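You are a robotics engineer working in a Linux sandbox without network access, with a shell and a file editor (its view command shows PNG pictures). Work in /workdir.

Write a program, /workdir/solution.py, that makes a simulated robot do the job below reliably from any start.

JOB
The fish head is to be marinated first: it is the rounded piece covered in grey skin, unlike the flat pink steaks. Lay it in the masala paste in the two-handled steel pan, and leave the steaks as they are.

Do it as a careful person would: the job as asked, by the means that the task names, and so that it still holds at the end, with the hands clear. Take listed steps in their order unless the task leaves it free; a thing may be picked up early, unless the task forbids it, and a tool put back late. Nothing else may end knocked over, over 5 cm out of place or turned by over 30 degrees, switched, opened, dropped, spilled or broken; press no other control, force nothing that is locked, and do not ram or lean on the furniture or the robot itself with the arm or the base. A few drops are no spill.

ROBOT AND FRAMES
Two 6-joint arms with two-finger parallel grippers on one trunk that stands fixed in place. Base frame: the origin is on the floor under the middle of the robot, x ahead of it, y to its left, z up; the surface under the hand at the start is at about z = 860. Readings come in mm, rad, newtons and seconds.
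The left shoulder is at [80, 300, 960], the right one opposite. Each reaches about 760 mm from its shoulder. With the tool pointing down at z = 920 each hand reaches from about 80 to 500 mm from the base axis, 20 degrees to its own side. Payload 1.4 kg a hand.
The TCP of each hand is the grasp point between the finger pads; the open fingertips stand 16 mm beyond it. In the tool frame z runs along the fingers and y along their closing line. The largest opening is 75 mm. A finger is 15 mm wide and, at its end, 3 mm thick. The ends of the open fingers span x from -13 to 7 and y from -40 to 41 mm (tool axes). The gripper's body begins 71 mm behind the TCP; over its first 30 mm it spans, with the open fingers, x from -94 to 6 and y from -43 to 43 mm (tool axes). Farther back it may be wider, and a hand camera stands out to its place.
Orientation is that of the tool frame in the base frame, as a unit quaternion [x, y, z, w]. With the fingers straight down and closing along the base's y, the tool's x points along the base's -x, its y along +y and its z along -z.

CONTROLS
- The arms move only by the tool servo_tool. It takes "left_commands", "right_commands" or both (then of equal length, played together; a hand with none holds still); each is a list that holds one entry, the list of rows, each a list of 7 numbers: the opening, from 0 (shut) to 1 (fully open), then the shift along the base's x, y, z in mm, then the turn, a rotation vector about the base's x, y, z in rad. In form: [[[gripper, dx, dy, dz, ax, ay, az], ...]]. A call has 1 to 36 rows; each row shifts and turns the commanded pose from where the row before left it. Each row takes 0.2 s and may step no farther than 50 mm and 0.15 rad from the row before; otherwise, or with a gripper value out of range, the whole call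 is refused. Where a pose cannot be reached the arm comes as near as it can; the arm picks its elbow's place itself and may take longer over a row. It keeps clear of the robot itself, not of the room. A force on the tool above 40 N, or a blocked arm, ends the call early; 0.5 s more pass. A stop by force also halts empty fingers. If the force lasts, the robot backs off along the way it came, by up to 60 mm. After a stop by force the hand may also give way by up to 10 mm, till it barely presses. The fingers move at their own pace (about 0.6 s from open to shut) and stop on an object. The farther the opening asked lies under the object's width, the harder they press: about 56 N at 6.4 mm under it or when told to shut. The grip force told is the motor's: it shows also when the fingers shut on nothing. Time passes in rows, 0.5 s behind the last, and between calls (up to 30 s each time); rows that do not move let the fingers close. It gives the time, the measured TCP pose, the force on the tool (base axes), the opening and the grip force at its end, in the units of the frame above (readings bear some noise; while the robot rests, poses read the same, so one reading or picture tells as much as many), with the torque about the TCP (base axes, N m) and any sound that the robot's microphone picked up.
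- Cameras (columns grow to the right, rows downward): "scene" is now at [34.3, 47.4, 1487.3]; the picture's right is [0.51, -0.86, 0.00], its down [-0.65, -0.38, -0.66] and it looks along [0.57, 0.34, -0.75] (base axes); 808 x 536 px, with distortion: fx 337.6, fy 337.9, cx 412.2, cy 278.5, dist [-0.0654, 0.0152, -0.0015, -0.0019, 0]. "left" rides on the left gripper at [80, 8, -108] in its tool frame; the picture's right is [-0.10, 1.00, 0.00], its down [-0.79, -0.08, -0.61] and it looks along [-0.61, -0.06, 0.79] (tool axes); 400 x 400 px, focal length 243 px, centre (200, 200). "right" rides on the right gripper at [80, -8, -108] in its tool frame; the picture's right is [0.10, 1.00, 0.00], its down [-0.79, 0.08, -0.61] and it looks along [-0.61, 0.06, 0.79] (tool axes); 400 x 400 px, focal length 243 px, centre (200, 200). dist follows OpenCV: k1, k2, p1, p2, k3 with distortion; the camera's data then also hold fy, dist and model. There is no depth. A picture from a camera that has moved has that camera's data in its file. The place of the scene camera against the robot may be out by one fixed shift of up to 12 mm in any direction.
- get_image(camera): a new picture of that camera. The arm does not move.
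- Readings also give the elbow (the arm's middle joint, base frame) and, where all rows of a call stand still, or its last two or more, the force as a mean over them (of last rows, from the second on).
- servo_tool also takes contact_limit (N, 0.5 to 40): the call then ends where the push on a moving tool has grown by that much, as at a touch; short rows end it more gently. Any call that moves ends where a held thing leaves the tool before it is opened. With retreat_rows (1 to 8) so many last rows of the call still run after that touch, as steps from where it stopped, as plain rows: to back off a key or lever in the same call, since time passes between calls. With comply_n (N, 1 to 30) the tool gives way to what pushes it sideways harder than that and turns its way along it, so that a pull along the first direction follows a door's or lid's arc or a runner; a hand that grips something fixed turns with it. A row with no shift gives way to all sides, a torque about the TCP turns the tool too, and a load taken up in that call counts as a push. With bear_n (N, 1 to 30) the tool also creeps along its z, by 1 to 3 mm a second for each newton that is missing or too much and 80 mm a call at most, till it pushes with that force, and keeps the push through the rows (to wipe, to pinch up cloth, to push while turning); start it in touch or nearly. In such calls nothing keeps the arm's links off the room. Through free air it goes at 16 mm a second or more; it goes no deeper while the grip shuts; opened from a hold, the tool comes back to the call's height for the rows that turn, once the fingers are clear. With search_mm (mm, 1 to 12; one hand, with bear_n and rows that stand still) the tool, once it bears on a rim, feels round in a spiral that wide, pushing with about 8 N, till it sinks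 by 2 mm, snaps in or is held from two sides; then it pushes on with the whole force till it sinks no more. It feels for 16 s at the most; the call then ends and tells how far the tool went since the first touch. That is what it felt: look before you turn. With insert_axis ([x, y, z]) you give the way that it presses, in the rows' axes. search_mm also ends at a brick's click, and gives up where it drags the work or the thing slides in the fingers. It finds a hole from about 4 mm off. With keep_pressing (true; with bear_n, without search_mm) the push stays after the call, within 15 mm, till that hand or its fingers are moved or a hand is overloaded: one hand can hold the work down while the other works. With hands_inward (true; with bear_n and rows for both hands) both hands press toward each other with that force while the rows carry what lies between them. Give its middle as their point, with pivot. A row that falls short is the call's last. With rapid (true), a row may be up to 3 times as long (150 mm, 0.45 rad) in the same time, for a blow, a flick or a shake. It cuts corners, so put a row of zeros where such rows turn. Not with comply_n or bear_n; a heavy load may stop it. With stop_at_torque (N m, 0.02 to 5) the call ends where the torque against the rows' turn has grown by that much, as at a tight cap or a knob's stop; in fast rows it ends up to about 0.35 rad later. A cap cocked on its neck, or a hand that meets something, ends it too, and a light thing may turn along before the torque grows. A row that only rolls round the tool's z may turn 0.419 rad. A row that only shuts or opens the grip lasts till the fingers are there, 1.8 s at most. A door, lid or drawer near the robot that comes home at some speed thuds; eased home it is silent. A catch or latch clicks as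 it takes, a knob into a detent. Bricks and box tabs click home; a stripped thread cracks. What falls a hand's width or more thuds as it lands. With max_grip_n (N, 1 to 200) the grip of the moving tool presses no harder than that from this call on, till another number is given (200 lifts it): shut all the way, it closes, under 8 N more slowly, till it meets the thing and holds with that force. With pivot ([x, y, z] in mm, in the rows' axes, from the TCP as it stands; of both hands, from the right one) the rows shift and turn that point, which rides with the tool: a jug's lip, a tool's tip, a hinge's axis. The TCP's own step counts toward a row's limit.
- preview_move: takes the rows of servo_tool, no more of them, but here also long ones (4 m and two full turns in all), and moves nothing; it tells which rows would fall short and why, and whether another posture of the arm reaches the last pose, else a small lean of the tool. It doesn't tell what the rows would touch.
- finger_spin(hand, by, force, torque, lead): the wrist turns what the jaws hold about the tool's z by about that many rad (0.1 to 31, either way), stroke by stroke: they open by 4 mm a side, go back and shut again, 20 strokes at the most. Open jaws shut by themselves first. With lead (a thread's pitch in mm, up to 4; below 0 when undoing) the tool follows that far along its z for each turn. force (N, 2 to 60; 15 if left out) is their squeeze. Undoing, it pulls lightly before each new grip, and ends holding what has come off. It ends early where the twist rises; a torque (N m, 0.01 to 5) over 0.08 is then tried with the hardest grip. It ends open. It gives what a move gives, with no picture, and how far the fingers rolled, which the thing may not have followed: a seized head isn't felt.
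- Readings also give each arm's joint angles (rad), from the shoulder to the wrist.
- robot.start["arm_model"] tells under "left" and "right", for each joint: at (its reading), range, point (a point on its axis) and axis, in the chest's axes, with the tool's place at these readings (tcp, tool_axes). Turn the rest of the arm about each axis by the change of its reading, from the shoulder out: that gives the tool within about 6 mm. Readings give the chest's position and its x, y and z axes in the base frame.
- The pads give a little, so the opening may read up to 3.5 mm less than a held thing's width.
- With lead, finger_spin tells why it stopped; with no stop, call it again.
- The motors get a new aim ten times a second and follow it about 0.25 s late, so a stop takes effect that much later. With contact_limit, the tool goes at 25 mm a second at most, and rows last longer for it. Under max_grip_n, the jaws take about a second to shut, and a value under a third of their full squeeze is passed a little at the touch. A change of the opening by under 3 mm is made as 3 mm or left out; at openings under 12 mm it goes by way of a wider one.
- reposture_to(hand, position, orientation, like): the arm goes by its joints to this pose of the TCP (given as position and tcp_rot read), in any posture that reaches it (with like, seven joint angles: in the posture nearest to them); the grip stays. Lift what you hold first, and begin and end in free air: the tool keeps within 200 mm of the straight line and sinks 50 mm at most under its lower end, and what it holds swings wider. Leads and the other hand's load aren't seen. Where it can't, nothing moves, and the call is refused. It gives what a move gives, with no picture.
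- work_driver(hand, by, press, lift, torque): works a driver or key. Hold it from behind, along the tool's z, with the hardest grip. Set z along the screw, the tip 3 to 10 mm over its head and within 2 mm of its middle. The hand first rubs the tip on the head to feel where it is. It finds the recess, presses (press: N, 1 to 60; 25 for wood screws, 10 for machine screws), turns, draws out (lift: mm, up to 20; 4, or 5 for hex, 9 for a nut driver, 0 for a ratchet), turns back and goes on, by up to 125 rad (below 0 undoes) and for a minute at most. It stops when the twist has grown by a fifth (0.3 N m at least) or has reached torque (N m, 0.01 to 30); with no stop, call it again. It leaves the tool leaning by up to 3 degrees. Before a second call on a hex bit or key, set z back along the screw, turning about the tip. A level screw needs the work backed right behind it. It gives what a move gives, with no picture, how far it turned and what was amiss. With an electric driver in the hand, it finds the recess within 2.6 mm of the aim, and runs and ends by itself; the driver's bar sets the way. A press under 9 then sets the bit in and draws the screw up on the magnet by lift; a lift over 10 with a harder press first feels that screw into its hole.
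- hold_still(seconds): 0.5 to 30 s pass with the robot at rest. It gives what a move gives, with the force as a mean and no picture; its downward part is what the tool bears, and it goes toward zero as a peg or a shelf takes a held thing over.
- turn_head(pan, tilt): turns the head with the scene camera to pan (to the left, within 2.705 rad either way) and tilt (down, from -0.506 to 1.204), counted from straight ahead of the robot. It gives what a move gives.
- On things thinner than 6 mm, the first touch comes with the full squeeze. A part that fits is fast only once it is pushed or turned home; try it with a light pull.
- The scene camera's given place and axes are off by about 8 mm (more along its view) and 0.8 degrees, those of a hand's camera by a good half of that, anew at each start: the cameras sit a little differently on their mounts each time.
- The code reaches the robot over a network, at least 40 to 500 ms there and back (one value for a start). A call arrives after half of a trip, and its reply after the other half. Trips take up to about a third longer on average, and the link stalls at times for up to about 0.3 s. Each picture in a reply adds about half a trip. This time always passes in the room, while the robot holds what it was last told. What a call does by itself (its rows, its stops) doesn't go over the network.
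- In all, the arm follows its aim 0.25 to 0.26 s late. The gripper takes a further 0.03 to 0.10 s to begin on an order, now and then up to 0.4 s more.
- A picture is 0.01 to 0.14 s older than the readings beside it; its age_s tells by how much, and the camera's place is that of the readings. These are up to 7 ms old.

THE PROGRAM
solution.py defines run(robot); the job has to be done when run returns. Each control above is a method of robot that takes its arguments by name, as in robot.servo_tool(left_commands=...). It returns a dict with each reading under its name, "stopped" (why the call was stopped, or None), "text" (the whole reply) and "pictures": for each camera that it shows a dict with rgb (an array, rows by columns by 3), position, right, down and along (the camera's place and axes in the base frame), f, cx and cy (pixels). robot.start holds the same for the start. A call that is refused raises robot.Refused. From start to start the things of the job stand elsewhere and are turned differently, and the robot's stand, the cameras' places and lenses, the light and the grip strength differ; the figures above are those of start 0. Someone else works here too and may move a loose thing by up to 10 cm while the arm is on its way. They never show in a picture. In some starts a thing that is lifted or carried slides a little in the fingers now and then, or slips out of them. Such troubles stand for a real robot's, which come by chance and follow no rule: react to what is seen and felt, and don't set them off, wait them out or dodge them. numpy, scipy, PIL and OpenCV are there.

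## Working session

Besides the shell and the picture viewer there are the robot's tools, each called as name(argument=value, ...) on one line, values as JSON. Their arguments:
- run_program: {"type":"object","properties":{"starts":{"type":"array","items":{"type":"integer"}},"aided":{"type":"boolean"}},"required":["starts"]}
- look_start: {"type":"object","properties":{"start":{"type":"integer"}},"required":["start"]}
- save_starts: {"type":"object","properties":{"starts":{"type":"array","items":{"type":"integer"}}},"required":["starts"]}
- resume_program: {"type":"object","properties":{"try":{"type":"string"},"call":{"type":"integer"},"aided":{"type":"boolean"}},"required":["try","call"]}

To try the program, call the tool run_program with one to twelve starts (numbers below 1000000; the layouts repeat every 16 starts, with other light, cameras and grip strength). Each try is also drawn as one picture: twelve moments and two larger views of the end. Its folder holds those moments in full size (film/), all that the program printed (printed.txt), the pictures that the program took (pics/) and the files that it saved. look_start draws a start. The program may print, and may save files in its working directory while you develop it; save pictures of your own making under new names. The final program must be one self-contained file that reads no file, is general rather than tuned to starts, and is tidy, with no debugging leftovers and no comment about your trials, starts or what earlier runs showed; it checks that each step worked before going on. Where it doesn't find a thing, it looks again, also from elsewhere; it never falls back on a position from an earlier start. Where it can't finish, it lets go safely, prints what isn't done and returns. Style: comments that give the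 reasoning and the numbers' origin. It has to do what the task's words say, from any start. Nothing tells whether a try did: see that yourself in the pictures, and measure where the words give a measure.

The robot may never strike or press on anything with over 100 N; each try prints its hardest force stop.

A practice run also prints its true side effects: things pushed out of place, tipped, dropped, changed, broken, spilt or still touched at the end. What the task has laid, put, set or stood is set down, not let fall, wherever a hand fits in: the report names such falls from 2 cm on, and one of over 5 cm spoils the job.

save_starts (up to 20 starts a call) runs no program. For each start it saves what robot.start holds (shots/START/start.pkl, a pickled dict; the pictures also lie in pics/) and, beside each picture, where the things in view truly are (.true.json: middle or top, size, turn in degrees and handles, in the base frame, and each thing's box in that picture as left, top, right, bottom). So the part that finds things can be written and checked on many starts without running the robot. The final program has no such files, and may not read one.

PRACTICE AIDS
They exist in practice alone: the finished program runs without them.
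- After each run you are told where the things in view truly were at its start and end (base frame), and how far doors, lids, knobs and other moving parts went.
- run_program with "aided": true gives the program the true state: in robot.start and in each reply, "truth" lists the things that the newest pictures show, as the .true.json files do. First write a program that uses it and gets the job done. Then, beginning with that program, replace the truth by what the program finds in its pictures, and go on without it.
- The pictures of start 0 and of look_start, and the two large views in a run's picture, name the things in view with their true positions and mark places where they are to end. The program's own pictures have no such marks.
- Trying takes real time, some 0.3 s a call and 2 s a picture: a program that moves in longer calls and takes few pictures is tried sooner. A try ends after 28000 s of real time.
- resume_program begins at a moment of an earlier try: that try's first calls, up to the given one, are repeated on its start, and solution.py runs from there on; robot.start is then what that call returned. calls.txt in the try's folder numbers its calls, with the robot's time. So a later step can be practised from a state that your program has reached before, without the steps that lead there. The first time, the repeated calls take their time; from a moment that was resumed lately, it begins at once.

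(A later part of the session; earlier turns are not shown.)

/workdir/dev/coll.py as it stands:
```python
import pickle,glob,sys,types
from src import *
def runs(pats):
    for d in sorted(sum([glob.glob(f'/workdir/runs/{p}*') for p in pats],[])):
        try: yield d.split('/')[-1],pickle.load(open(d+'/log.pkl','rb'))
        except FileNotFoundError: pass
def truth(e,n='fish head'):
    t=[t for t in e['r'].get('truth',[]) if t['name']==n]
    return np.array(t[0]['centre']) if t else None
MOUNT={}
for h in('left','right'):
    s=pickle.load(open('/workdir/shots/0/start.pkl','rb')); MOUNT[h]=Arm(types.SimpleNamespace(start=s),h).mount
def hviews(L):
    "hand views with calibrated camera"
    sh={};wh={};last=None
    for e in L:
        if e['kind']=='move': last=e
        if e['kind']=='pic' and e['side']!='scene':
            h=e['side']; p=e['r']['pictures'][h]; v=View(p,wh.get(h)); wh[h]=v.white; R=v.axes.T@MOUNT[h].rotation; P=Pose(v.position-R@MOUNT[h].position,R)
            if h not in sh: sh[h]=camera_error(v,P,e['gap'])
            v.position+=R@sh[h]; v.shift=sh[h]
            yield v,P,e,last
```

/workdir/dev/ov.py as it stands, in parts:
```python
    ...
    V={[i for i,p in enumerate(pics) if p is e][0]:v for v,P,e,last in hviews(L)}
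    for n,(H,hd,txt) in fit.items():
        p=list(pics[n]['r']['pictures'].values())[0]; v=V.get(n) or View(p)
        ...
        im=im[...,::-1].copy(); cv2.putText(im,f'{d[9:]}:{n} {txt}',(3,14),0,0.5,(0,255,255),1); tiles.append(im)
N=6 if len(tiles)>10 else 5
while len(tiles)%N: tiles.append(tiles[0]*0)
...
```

run_program(starts=[200,201,202,203,206,209,213,214], aided=true)

```text
start 200: the program ran to its end; ended at 157 s after 81 calls; force stops 0; side effects: none; picture: runs/016_start200/film.png
truly, at the start (base frame, mm): fish head middle [707.0, 55.0, 877.0]; kadai top [453.0, -42.0, 864.0], turned 0.0 degrees; mustard cup middle [652.0, -351.0, 885.0], turned -90.0 degrees; kadai pan middle [453.0, -42.0, 907.0], turned 0.0 degrees; round spice box middle [674.0, -409.0, 890.0], turned -90.0 degrees; coriander cup middle [713.0, -361.0, 885.0], turned -90.0 degrees; black pepper cup middle [696.0, -467.0, 884.0], turned -90.0 degrees; top counter unit drawer middle [521.0, 585.0, 736.0], slid to 0.0 (shut 0.0, open 475.0); turmeric cup middle [735.0, -419.0, 885.0], turned -90.0 degrees; spice spoon middle [737.0, -431.0, 907.0], turned -110.0 degrees; semolina plate middle [715.0, 480.0, 873.0], turned -90.0 degrees; bag of flour middle [511.0, 134.0, 568.0], turned -90.0 degrees; spice box lid middle [626.0, -651.0, 874.0], turned -90.0 degrees; blue work mat middle [784.0, -133.0, 861.0], turned -90.0 degrees; second counter unit drawer middle [521.0, 585.0, 591.0], slid to 0.0 (shut 0.0, open 475.0); green leaf platter middle [822.0, 186.0, 874.0], turned -90.0 degrees
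truly, at the end (base frame, mm): fish head middle [459.0, -52.0, 878.0]; kadai top [453.0, -42.0, 864.0], turned 0.0 degrees; cumin cup middle [613.0, -399.0, 885.0], turned -90.0 degrees; kadai pan middle [453.0, -42.0, 907.0], turned 0.0 degrees; mustard cup middle [652.0, -351.0, 885.0], turned -90.0 degrees; garam masala cup middle [635.0, -458.0, 885.0], turned -90.0 degrees; chilli cup middle [674.0, -409.0, 885.0], turned -90.0 degrees; round spice box middle [674.0, -409.0, 890.0], turned -90.0 degrees; coriander cup middle [713.0, -361.0, 885.0], turned -90.0 degrees; top counter unit drawer middle [521.0, 585.0, 736.0], slid to 0.0 (shut 0.0, open 475.0); black pepper cup middle [696.0, -467.0, 884.0], turned -90.0 degrees
truly, parts that move: top counter unit drawer slides from 0 (shut) to 475 (open) mm: 0 at the start, 0 to 0 on the way, 0 at the end; second counter unit drawer slides from 0 (shut) to 475 (open) mm: 0 at the start, 0 to 0 on the way, 0 at the end; left stove knob turns from 0 (shut) to 170 (open) degrees: 0 at the start, 0 to 0 on the way, 0 at the end; right stove knob turns from 0 (shut) to 170 (open) degrees: 0 at the start, 0 to 0 on the way, 0 at the end
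Looking again: dropped on purpose.
Done: the fish head lies in the paste.

start 201: the program ran to its end; ended at 252 s after 98 calls; force stops 0; side effects: none; picture: runs/016_start201/film.png
truly, at the start (base frame, mm): fish head middle [707.0, 55.0, 877.0]; kadai top [440.0, 8.0, 864.0], turned -175.0 degrees; mustard cup middle [652.0, -351.0, 885.0], turned -90.0 degrees; garam masala cup middle [635.0, -458.0, 885.0], turned -90.0 degrees; kadai pan middle [440.0, 8.0, 907.0], turned -175.0 degrees; round spice box middle [674.0, -409.0, 890.0], turned -90.0 degrees; coriander cup middle [713.0, -361.0, 885.0], turned -90.0 degrees; top counter unit drawer middle [521.0, 585.0, 736.0], slid to 0.0 (shut 0.0, open 475.0); black pepper cup middle [696.0, -467.0, 884.0], turned -90.0 degrees; turmeric cup middle [735.0, -419.0, 885.0], turned -90.0 degrees; semolina plate middle [715.0, 480.0, 873.0], turned -90.0 degrees; spice spoon middle [737.0, -431.0, 907.0], turned -110.0 degrees; bag of flour middle [511.0, 134.0, 568.0], turned -90.0 degrees; blue work mat middle [784.0, -133.0, 861.0], turned -90.0 degrees; second counter unit drawer middle [521.0, 585.0, 591.0], slid to 0.0 (shut 0.0, open 475.0); green leaf platter middle [822.0, 186.0, 874.0], turned -90.0 degrees
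truly, at the end (base frame, mm): fish head middle [574.0, 131.0, 874.0]; kadai top [440.0, 8.0, 864.0], turned -175.0 degrees; cumin cup middle [613.0, -399.0, 885.0], turned -90.0 degrees; kadai pan middle [440.0, 8.0, 907.0], turned -175.0 degrees; mustard cup middle [652.0, -351.0, 885.0], turned -90.0 degrees; garam masala cup middle [635.0, -458.0, 885.0], turned -90.0 degrees; chilli cup middle [674.0, -409.0, 885.0], turned -90.0 degrees; round spice box middle [674.0, -409.0, 890.0], turned -90.0 degrees; coriander cup middle [713.0, -361.0, 885.0], turned -90.0 degrees; top counter unit drawer middle [521.0, 585.0, 736.0], slid to 0.0 (shut 0.0, open 475.0); black pepper cup middle [696.0, -467.0, 884.0], turned -90.0 degrees
truly, parts that move: top counter unit drawer slides from 0 (shut) to 475 (open) mm: 0 at the start, 0 to 0 on the way, 0 at the end; second counter unit drawer slides from 0 (shut) to 475 (open) mm: 0 at the start, 0 to 0 on the way, 0 at the end; left stove knob turns from 0 (shut) to 170 (open) degrees: 0 at the start, 0 to 0 on the way, 0 at the end; right stove knob turns from 0 (shut) to 170 (open) degrees: 0 at the start, 0 to 0 on the way, 0 at the end
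Looking again: dropped on purpose.
Looking again: the fish head is no longer where it lay.
Looking again: the fish head is no longer where it lay.
Looking again: the fish head is no longer where it lay.
Not done: the fish head is not laid in the paste, as the fish head is no longer where it lay.

start 202: the program ran to its end; ended at 154 s after 85 calls; force stops 0; side effects: none; picture: runs/016_start202/film.png
truly, at the start (base frame, mm): fish head middle [707.0, 55.0, 877.0]; kadai top [451.0, -142.0, 864.0], turned -3.0 degrees; kadai pan middle [451.0, -142.0, 907.0], turned -3.0 degrees; cumin cup middle [613.0, -399.0, 885.0], turned -90.0 degrees; top counter unit drawer middle [521.0, 585.0, 736.0], slid to 0.0 (shut 0.0, open 475.0); mustard cup middle [652.0, -351.0, 885.0], turned -90.0 degrees; semolina plate middle [715.0, 480.0, 873.0], turned -90.0 degrees; garam masala cup middle [635.0, -458.0, 885.0], turned -90.0 degrees; chilli cup middle [674.0, -409.0, 885.0], turned -90.0 degrees; round spice box middle [674.0, -409.0, 890.0], turned -90.0 degrees; bag of flour middle [511.0, 134.0, 568.0], turned -90.0 degrees; coriander cup middle [713.0, -361.0, 885.0], turned -90.0 degrees; black pepper cup middle [696.0, -467.0, 884.0], turned -90.0 degrees; second counter unit drawer middle [521.0, 585.0, 591.0], slid to 0.0 (shut 0.0, open 475.0); green leaf platter middle [822.0, 186.0, 874.0], turned -90.0 degrees; turmeric cup middle [735.0, -419.0, 885.0], turned -90.0 degrees
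truly, at the end (base frame, mm): fish head middle [451.0, -127.0, 880.0]; kadai top [451.0, -142.0, 864.0], turned -3.0 degrees; kadai pan middle [451.0, -142.0, 907.0], turned -3.0 degrees; cumin cup middle [613.0, -399.0, 885.0], turned -90.0 degrees; mustard cup middle [652.0, -351.0, 885.0], turned -90.0 degrees; garam masala cup middle [635.0, -458.0, 885.0], turned -90.0 degrees; chilli cup middle [674.0, -409.0, 885.0], turned -90.0 degrees; round spice box middle [674.0, -409.0, 890.0], turned -90.0 degrees; coriander cup middle [713.0, -361.0, 885.0], turned -90.0 degrees; top counter unit drawer middle [521.0, 585.0, 736.0], slid to 0.0 (shut 0.0, open 475.0); black pepper cup middle [696.0, -467.0, 884.0], turned -90.0 degrees
truly, parts that move: top counter unit drawer slides from 0 (shut) to 475 (open) mm: 0 at the start, 0 to 0 on the way, 0 at the end; second counter unit drawer slides from 0 (shut) to 475 (open) mm: 0 at the start, 0 to 0 on the way, 0 at the end; left stove knob turns from 0 (shut) to 170 (open) degrees: 0 at the start, 0 to 0 on the way, 0 at the end; right stove knob turns from 0 (shut) to 170 (open) degrees: 0 at the start, 0 to 0 on the way, 0 at the end
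Looking again: dropped on purpose.
Done: the fish head lies in the paste.

start 203: the program ran to its end; ended at 264 s after 104 calls; force stops 0; side effects: none; picture: runs/016_start203/film.png
truly, at the start (base frame, mm): fish head middle [707.0, 55.0, 877.0]; kadai top [394.0, -107.0, 864.0], turned 162.0 degrees; kadai pan middle [394.0, -107.0, 907.0], turned 162.0 degrees; mustard cup middle [652.0, -351.0, 885.0], turned -90.0 degrees; round spice box middle [674.0, -409.0, 890.0], turned -90.0 degrees; coriander cup middle [713.0, -361.0, 885.0], turned -90.0 degrees; black pepper cup middle [696.0, -467.0, 884.0], turned -90.0 degrees; top counter unit drawer middle [521.0, 585.0, 736.0], slid to 0.0 (shut 0.0, open 475.0); turmeric cup middle [735.0, -419.0, 885.0], turned -90.0 degrees; spice spoon middle [737.0, -431.0, 907.0], turned -110.0 degrees; semolina plate middle [715.0, 480.0, 873.0], turned -90.0 degrees; bag of flour middle [511.0, 134.0, 568.0], turned -90.0 degrees; spice box lid middle [626.0, -651.0, 874.0], turned -90.0 degrees; blue work mat middle [784.0, -133.0, 861.0], turned -90.0 degrees; second counter unit drawer middle [521.0, 585.0, 591.0], slid to 0.0 (shut 0.0, open 475.0); green leaf platter middle [822.0, 186.0, 874.0], turned -90.0 degrees
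truly, at the end (base frame, mm): fish head middle [598.0, 90.0, 874.0]; kadai top [394.0, -107.0, 864.0], turned 162.0 degrees; kadai pan middle [394.0, -107.0, 907.0], turned 162.0 degrees; cumin cup middle [613.0, -399.0, 885.0], turned -90.0 degrees; mustard cup middle [652.0, -351.0, 885.0], turned -90.0 degrees; garam masala cup middle [635.0, -458.0, 885.0], turned -90.0 degrees; chilli cup middle [674.0, -409.0, 885.0], turned -90.0 degrees; round spice box middle [674.0, -409.0, 890.0], turned -90.0 degrees; coriander cup middle [713.0, -361.0, 885.0], turned -90.0 degrees; top counter unit drawer middle [521.0, 585.0, 736.0], slid to 0.0 (shut 0.0, open 475.0); black pepper cup middle [696.0, -467.0, 884.0], turned -90.0 degrees
truly, parts that move: top counter unit drawer slides from 0 (shut) to 475 (open) mm: 0 at the start, 0 to 0 on the way, 0 at the end; second counter unit drawer slides from 0 (shut) to 475 (open) mm: 0 at the start, 0 to 0 on the way, 0 at the end; left stove knob turns from 0 (shut) to 170 (open) degrees: 0 at the start, 0 to 0 on the way, 0 at the end
Looking again: dropped on purpose.
Looking again: the fish head is no longer where it lay.
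Looking again: the fish head is no longer where it lay.
Looking again: the fish head is no longer where it lay.
Not done: the fish head is not laid in the paste, as the fish head is no longer where it lay.

start 206: the program ran to its end; ended at 174 s after 80 calls; force stops 0; side effects: none; picture: runs/016_start206/film.png
truly, at the start (base frame, mm): fish head middle [707.0, 55.0, 877.0]; kadai top [448.0, 36.0, 864.0], turned 179.0 degrees; cumin cup middle [613.0, -399.0, 885.0], turned -90.0 degrees; mustard cup middle [652.0, -351.0, 885.0], turned -90.0 degrees; kadai pan middle [448.0, 36.0, 907.0], turned 179.0 degrees; garam masala cup middle [635.0, -458.0, 885.0], turned -90.0 degrees; chilli cup middle [674.0, -409.0, 885.0], turned -90.0 degrees; round spice box middle [674.0, -409.0, 890.0], turned -90.0 degrees; coriander cup middle [713.0, -361.0, 885.0], turned -90.0 degrees; black pepper cup middle [696.0, -467.0, 884.0], turned -90.0 degrees; top counter unit drawer middle [521.0, 585.0, 736.0], slid to 0.0 (shut 0.0, open 475.0); turmeric cup middle [735.0, -419.0, 885.0], turned -90.0 degrees; spice spoon middle [737.0, -431.0, 907.0], turned -110.0 degrees; semolina plate middle [715.0, 480.0, 873.0], turned -90.0 degrees; bag of flour middle [511.0, 134.0, 568.0], turned -90.0 degrees; spice box lid middle [626.0, -651.0, 874.0], turned -90.0 degrees
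truly, at the end (base frame, mm): fish head middle [455.0, 32.0, 878.0]; kadai top [448.0, 36.0, 864.0], turned 179.0 degrees; cumin cup middle [613.0, -399.0, 885.0], turned -90.0 degrees; kadai pan middle [448.0, 36.0, 907.0], turned 179.0 degrees; mustard cup middle [652.0, -351.0, 885.0], turned -90.0 degrees; garam masala cup middle [635.0, -458.0, 885.0], turned -90.0 degrees; chilli cup middle [674.0, -409.0, 885.0], turned -90.0 degrees; round spice box middle [674.0, -409.0, 890.0], turned -90.0 degrees; coriander cup middle [713.0, -361.0, 885.0], turned -90.0 degrees; top counter unit drawer middle [521.0, 585.0, 736.0], slid to 0.0 (shut 0.0, open 475.0); black pepper cup middle [696.0, -467.0, 884.0], turned -90.0 degrees
truly, parts that move: top counter unit drawer slides from 0 (shut) to 475 (open) mm: 0 at the start, 0 to 0 on the way, 0 at the end; left stove knob turns from 0 (shut) to 170 (open) degrees: 0 at the start, 0 to 0 on the way, 0 at the end; right stove knob turns from 0 (shut) to 170 (open) degrees: 0 at the start, 0 to 0 on the way, 0 at the end
Looking again: dropped on purpose.
Done: the fish head lies in the paste.

start 209: the program ran to its end; ended at 134 s after 64 calls; force stops 0; side effects: none; picture: runs/016_start209/film.png
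truly, at the start (base frame, mm): fish head middle [707.0, -145.0, 877.0]; kadai top [384.0, -183.0, 864.0], turned 3.0 degrees; kadai pan middle [384.0, -183.0, 907.0], turned 3.0 degrees; top counter unit drawer middle [521.0, 385.0, 736.0], slid to 0.0 (shut 0.0, open 475.0); large fish steak middle [748.0, -203.0, 871.0]; blue work mat middle [784.0, -333.0, 861.0], turned -90.0 degrees; large fish steak middle [789.0, -275.0, 872.0]; steel chopping board middle [787.0, -200.0, 862.0], turned -90.0 degrees; semolina plate middle [715.0, 280.0, 873.0], turned -90.0 degrees; medium fish steak middle [822.0, -220.0, 871.0]; second counter unit drawer middle [521.0, 385.0, 591.0], slid to 0.0 (shut 0.0, open 475.0); small fish steak middle [806.0, -145.0, 873.0]; round spice box middle [674.0, -609.0, 890.0], turned -90.0 degrees; teaspoon middle [690.0, 485.0, 867.0], turned -5.0 degrees; garam masala cup middle [635.0, -658.0, 885.0], turned -90.0 degrees; turmeric cup middle [735.0, -619.0, 885.0], turned -90.0 degrees
truly, at the end (base frame, mm): fish head middle [520.0, -188.0, 884.0]; kadai top [384.0, -183.0, 864.0], turned 3.0 degrees; kadai pan middle [384.0, -183.0, 907.0], turned 3.0 degrees; top counter unit drawer middle [521.0, 385.0, 736.0], slid to 0.0 (shut 0.0, open 475.0); cumin cup middle [613.0, -599.0, 885.0], turned -90.0 degrees; mustard cup middle [652.0, -551.0, 885.0], turned -90.0 degrees; semolina plate middle [715.0, 280.0, 873.0], turned -90.0 degrees
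truly, parts that move: top counter unit drawer slides from 0 (shut) to 475 (open) mm: 0 at the start, 0 to 0 on the way, 0 at the end; second counter unit drawer slides from 0 (shut) to 475 (open) mm: 0 at the start, 0 to 0 on the way, 0 at the end; left stove knob turns from 0 (shut) to 170 (open) degrees: 0 at the start, 0 to 0 on the way, 0 at the end; right stove knob turns from 0 (shut) to 170 (open) degrees: 0 at the start, 0 to 0 on the way, 0 at the end
Looking again: dropped on purpose.
Looking again: the fish head is not to be seen.
Looking again: the fish head is not to be seen.
Looking again: the fish head is not to be seen.
Not done: the fish head is not laid in the paste, as the fish head is not to be seen.

start 213: the program ran to its end; ended at 166 s after 79 calls; force stops 0; side effects: none; picture: runs/016_start213/film.png
truly, at the start (base frame, mm): fish head middle [707.0, 155.0, 877.0]; kadai top [401.0, -103.0, 864.0], turned 164.0 degrees; garam masala cup middle [640.0, -358.0, 885.0], turned -89.0 degrees; mustard cup middle [654.0, -252.0, 885.0], turned -89.0 degrees; chilli cup middle [678.0, -309.0, 885.0], turned -89.0 degrees; round spice box middle [678.0, -309.0, 890.0], turned -89.0 degrees; coriander cup middle [716.0, -260.0, 885.0], turned -89.0 degrees; turmeric cup middle [740.0, -318.0, 885.0], turned -89.0 degrees; kadai pan middle [401.0, -103.0, 907.0], turned 164.0 degrees; spice spoon middle [742.0, -330.0, 907.0], turned -109.0 degrees; spice box lid middle [626.0, -551.0, 874.0], turned -90.0 degrees; tomato middle [843.0, -321.0, 890.0]; clear bottle middle [804.0, -484.0, 941.0], turned -90.0 degrees; bag of flour middle [511.0, 234.0, 568.0], turned -90.0 degrees; red bottle cap middle [804.0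, -484.0, 1017.0], turned -90.0 degrees; blue work mat middle [784.0, -33.0, 861.0], turned -90.0 degrees
truly, at the end (base frame, mm): fish head middle [616.0, 174.0, 877.0]; kadai top [401.0, -103.0, 864.0], turned 164.0 degrees; kadai pan middle [401.0, -103.0, 907.0], turned 164.0 degrees; cumin cup middle [616.0, -301.0, 885.0], turned -89.0 degrees; garam masala cup middle [640.0, -358.0, 885.0], turned -89.0 degrees; mustard cup middle [654.0, -252.0, 885.0], turned -89.0 degrees; chilli cup middle [678.0, -309.0, 885.0], turned -89.0 degrees; round spice box middle [678.0, -309.0, 890.0], turned -89.0 degrees; spice box lid middle [626.0, -551.0, 874.0], turned -90.0 degrees; black pepper cup middle [702.0, -367.0, 884.0], turned -89.0 degrees; coriander cup middle [716.0, -260.0, 885.0], turned -89.0 degrees
truly, parts that move: left stove knob turns from 0 (shut) to 170 (open) degrees: 0 at the start, 0 to 0 on the way, 0 at the end
Looking again: dropped on purpose.
Looking again: the fish head is no longer where it lay.
Looking again: the hand camera does not show the fish head where it lay.
Looking again: the hand camera does not show the fish head where it lay.
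Not done: the fish head is not laid in the paste, as the hand camera does not show the fish head where it lay.

start 214: the program ran to its end; ended at 153 s after 77 calls; force stops 0; side effects: none; picture: runs/016_start214/film.png
truly, at the start (base frame, mm): fish head middle [707.0, 55.0, 877.0]; kadai top [403.0, -147.0, 864.0], turned -9.0 degrees; cumin cup middle [613.0, -399.0, 885.0], turned -90.0 degrees; kadai pan middle [403.0, -147.0, 907.0], turned -9.0 degrees; chilli cup middle [674.0, -409.0, 885.0], turned -90.0 degrees; round spice box middle [674.0, -409.0, 890.0], turned -90.0 degrees; garam masala cup middle [635.0, -458.0, 885.0], turned -90.0 degrees; coriander cup middle [713.0, -361.0, 885.0], turned -90.0 degrees; black pepper cup middle [696.0, -467.0, 884.0], turned -90.0 degrees; turmeric cup middle [735.0, -419.0, 885.0], turned -90.0 degrees; spice spoon middle [737.0, -431.0, 907.0], turned -110.0 degrees; blue work mat middle [784.0, -133.0, 861.0], turned -90.0 degrees; semolina plate middle [715.0, 480.0, 873.0], turned -90.0 degrees; large fish steak middle [789.0, -75.0, 872.0]; spice box lid middle [626.0, -651.0, 874.0], turned -90.0 degrees; bag of flour middle [511.0, 134.0, 568.0], turned -90.0 degrees
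truly, at the end (base frame, mm): fish head middle [398.0, -148.0, 878.0]; kadai top [403.0, -147.0, 864.0], turned -9.0 degrees; kadai pan middle [403.0, -147.0, 907.0], turned -9.0 degrees; cumin cup middle [613.0, -399.0, 885.0], turned -90.0 degrees; mustard cup middle [652.0, -351.0, 885.0], turned -90.0 degrees; garam masala cup middle [635.0, -458.0, 885.0], turned -90.0 degrees; chilli cup middle [674.0, -409.0, 885.0], turned -90.0 degrees; round spice box middle [674.0, -409.0, 890.0], turned -90.0 degrees; coriander cup middle [713.0, -361.0, 885.0], turned -90.0 degrees; top counter unit drawer middle [521.0, 585.0, 736.0], slid to 0.0 (shut 0.0, open 475.0); black pepper cup middle [696.0, -467.0, 884.0], turned -90.0 degrees
truly, parts that move: top counter unit drawer slides from 0 (shut) to 475 (open) mm: 0 at the start, 0 to 0 on the way, 0 at the end; left stove knob turns from 0 (shut) to 170 (open) degrees: 0 at the start, 0 to 0 on the way, 0 at the end; right stove knob turns from 0 (shut) to 170 (open) degrees: 0 at the start, 0 to 0 on the way, 0 at the end
Looking again: dropped on purpose.
Done: the fish head lies in the paste.
```

```bash
cd /workdir; python dev/sumr.py 016 | cut -c1-260 | grep -v "^  "; cd dev; sed -i 's/    for n,(H,hd,txt) in fit.items():/    first=min(int(l.split()[1]) for l in T[[i for i,l in enumerate(T) if l.startswith("DROP")][0]:] if l.startswith(" pic")) if any(l.startswith("DROP") for l in T) else 0\n    for n,(H,hd,txt) in [x for x in fit.items() if x[0]>=first][:5]:/' ov.py; sed -i 's/^N=6 if len(tiles)>10 else 5/N=5/' ov.py; python ov.py 016_start201 016_start203 016_start213 016_start209
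```

```text
016_start200 sc 0.87 0.88 far 0.85[701 48 912] 0.64[594 77 901] near 0.76 0.78 0.68 0.63 0.52 0.62 | left 4.35 weak 0 yaw -45 tilt 38 short 5 h 7 gap 66 room 31 clear 46 strain 0.11
016_start201 sc 0.91 1.00 1.00 0.99 far 0.85[704 62 887] 0.79[559 140 890] 0.79[562 140 889] 0.79[566 139 886] near 0.75 0.78 0.65 0.66 0.48 0.71 0.69 0.38 0.66 0.68 0.30 | left 6.24 weak 0 yaw -45 tilt 50 short 5 h 7 gap 67 room 65 clear 27 strain 0
016_start202 sc 0.90 0.68 0.71 far 0.88[710 53 905] 0.71[661 21.8 902] near 0.77 0.79 0.57 0.61 0.63 0.64 | left 1.47 weak 0 yaw -15 tilt 50 short 5 h 7 gap 67 room 38 clear 96 strain 0.12
016_start203 sc 0.87 0.91 0.91 0.91 far 0.81[706 53 883] 0.69[578 96 895] 0.68[578 97 895] 0.71[576 97 896] near 0.73 0.74 0.69 0.62 0.56 0.49 0.67 0.59 0.47 0.65 0.61 0.46 | left 3.80 weak 0 yaw 30 tilt 30 short 5 h 7 gap 69 room 66 clear 26 strain 0.23
016_start206 sc 0.83 0.98 far 0.83[706 56 886] 0.93[612 132 889] near 0.74 0.80 0.58 0.74 0.75 0.51 | left 4.03 weak 0 yaw -15 tilt 30 short 5 h 7 gap 63 room 29 clear 16 strain 0.27
016_start209 sc 0.81 0.59 0.56 0.55 0.59 0.59 0.55 0.59 0.59 0.55 far 0.94[704 -146 893] near 0.79 0.78 0.75 | right 5.66 weak 0.25 yaw -35 tilt 58 short 8 h 7 gap 62 room 6.37 clear 40 strain 0.13
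016_start213 sc 0.87 0.82 0.82 0.82 far 0.86[704 153 896] 0.61[596 174 906] 0.57[611 175 898] 0.59[607 172 900] near 0.74 0.78 0.65 0.58 0.57 0.50 | left 4.28 weak 0 yaw 45 tilt 36 short 5 h 7 gap 68 room 37 clear 42 strain 0
016_start214 sc 0.87 0.85 far 0.88[701 52 905] 0.78[544 68 891] near 0.80 0.81 0.67 0.71 0.64 0.60 | right 5.18 weak 0 yaw -45 tilt 54 short 5 h 7 gap 66 room 24 clear 52 strain 0
```

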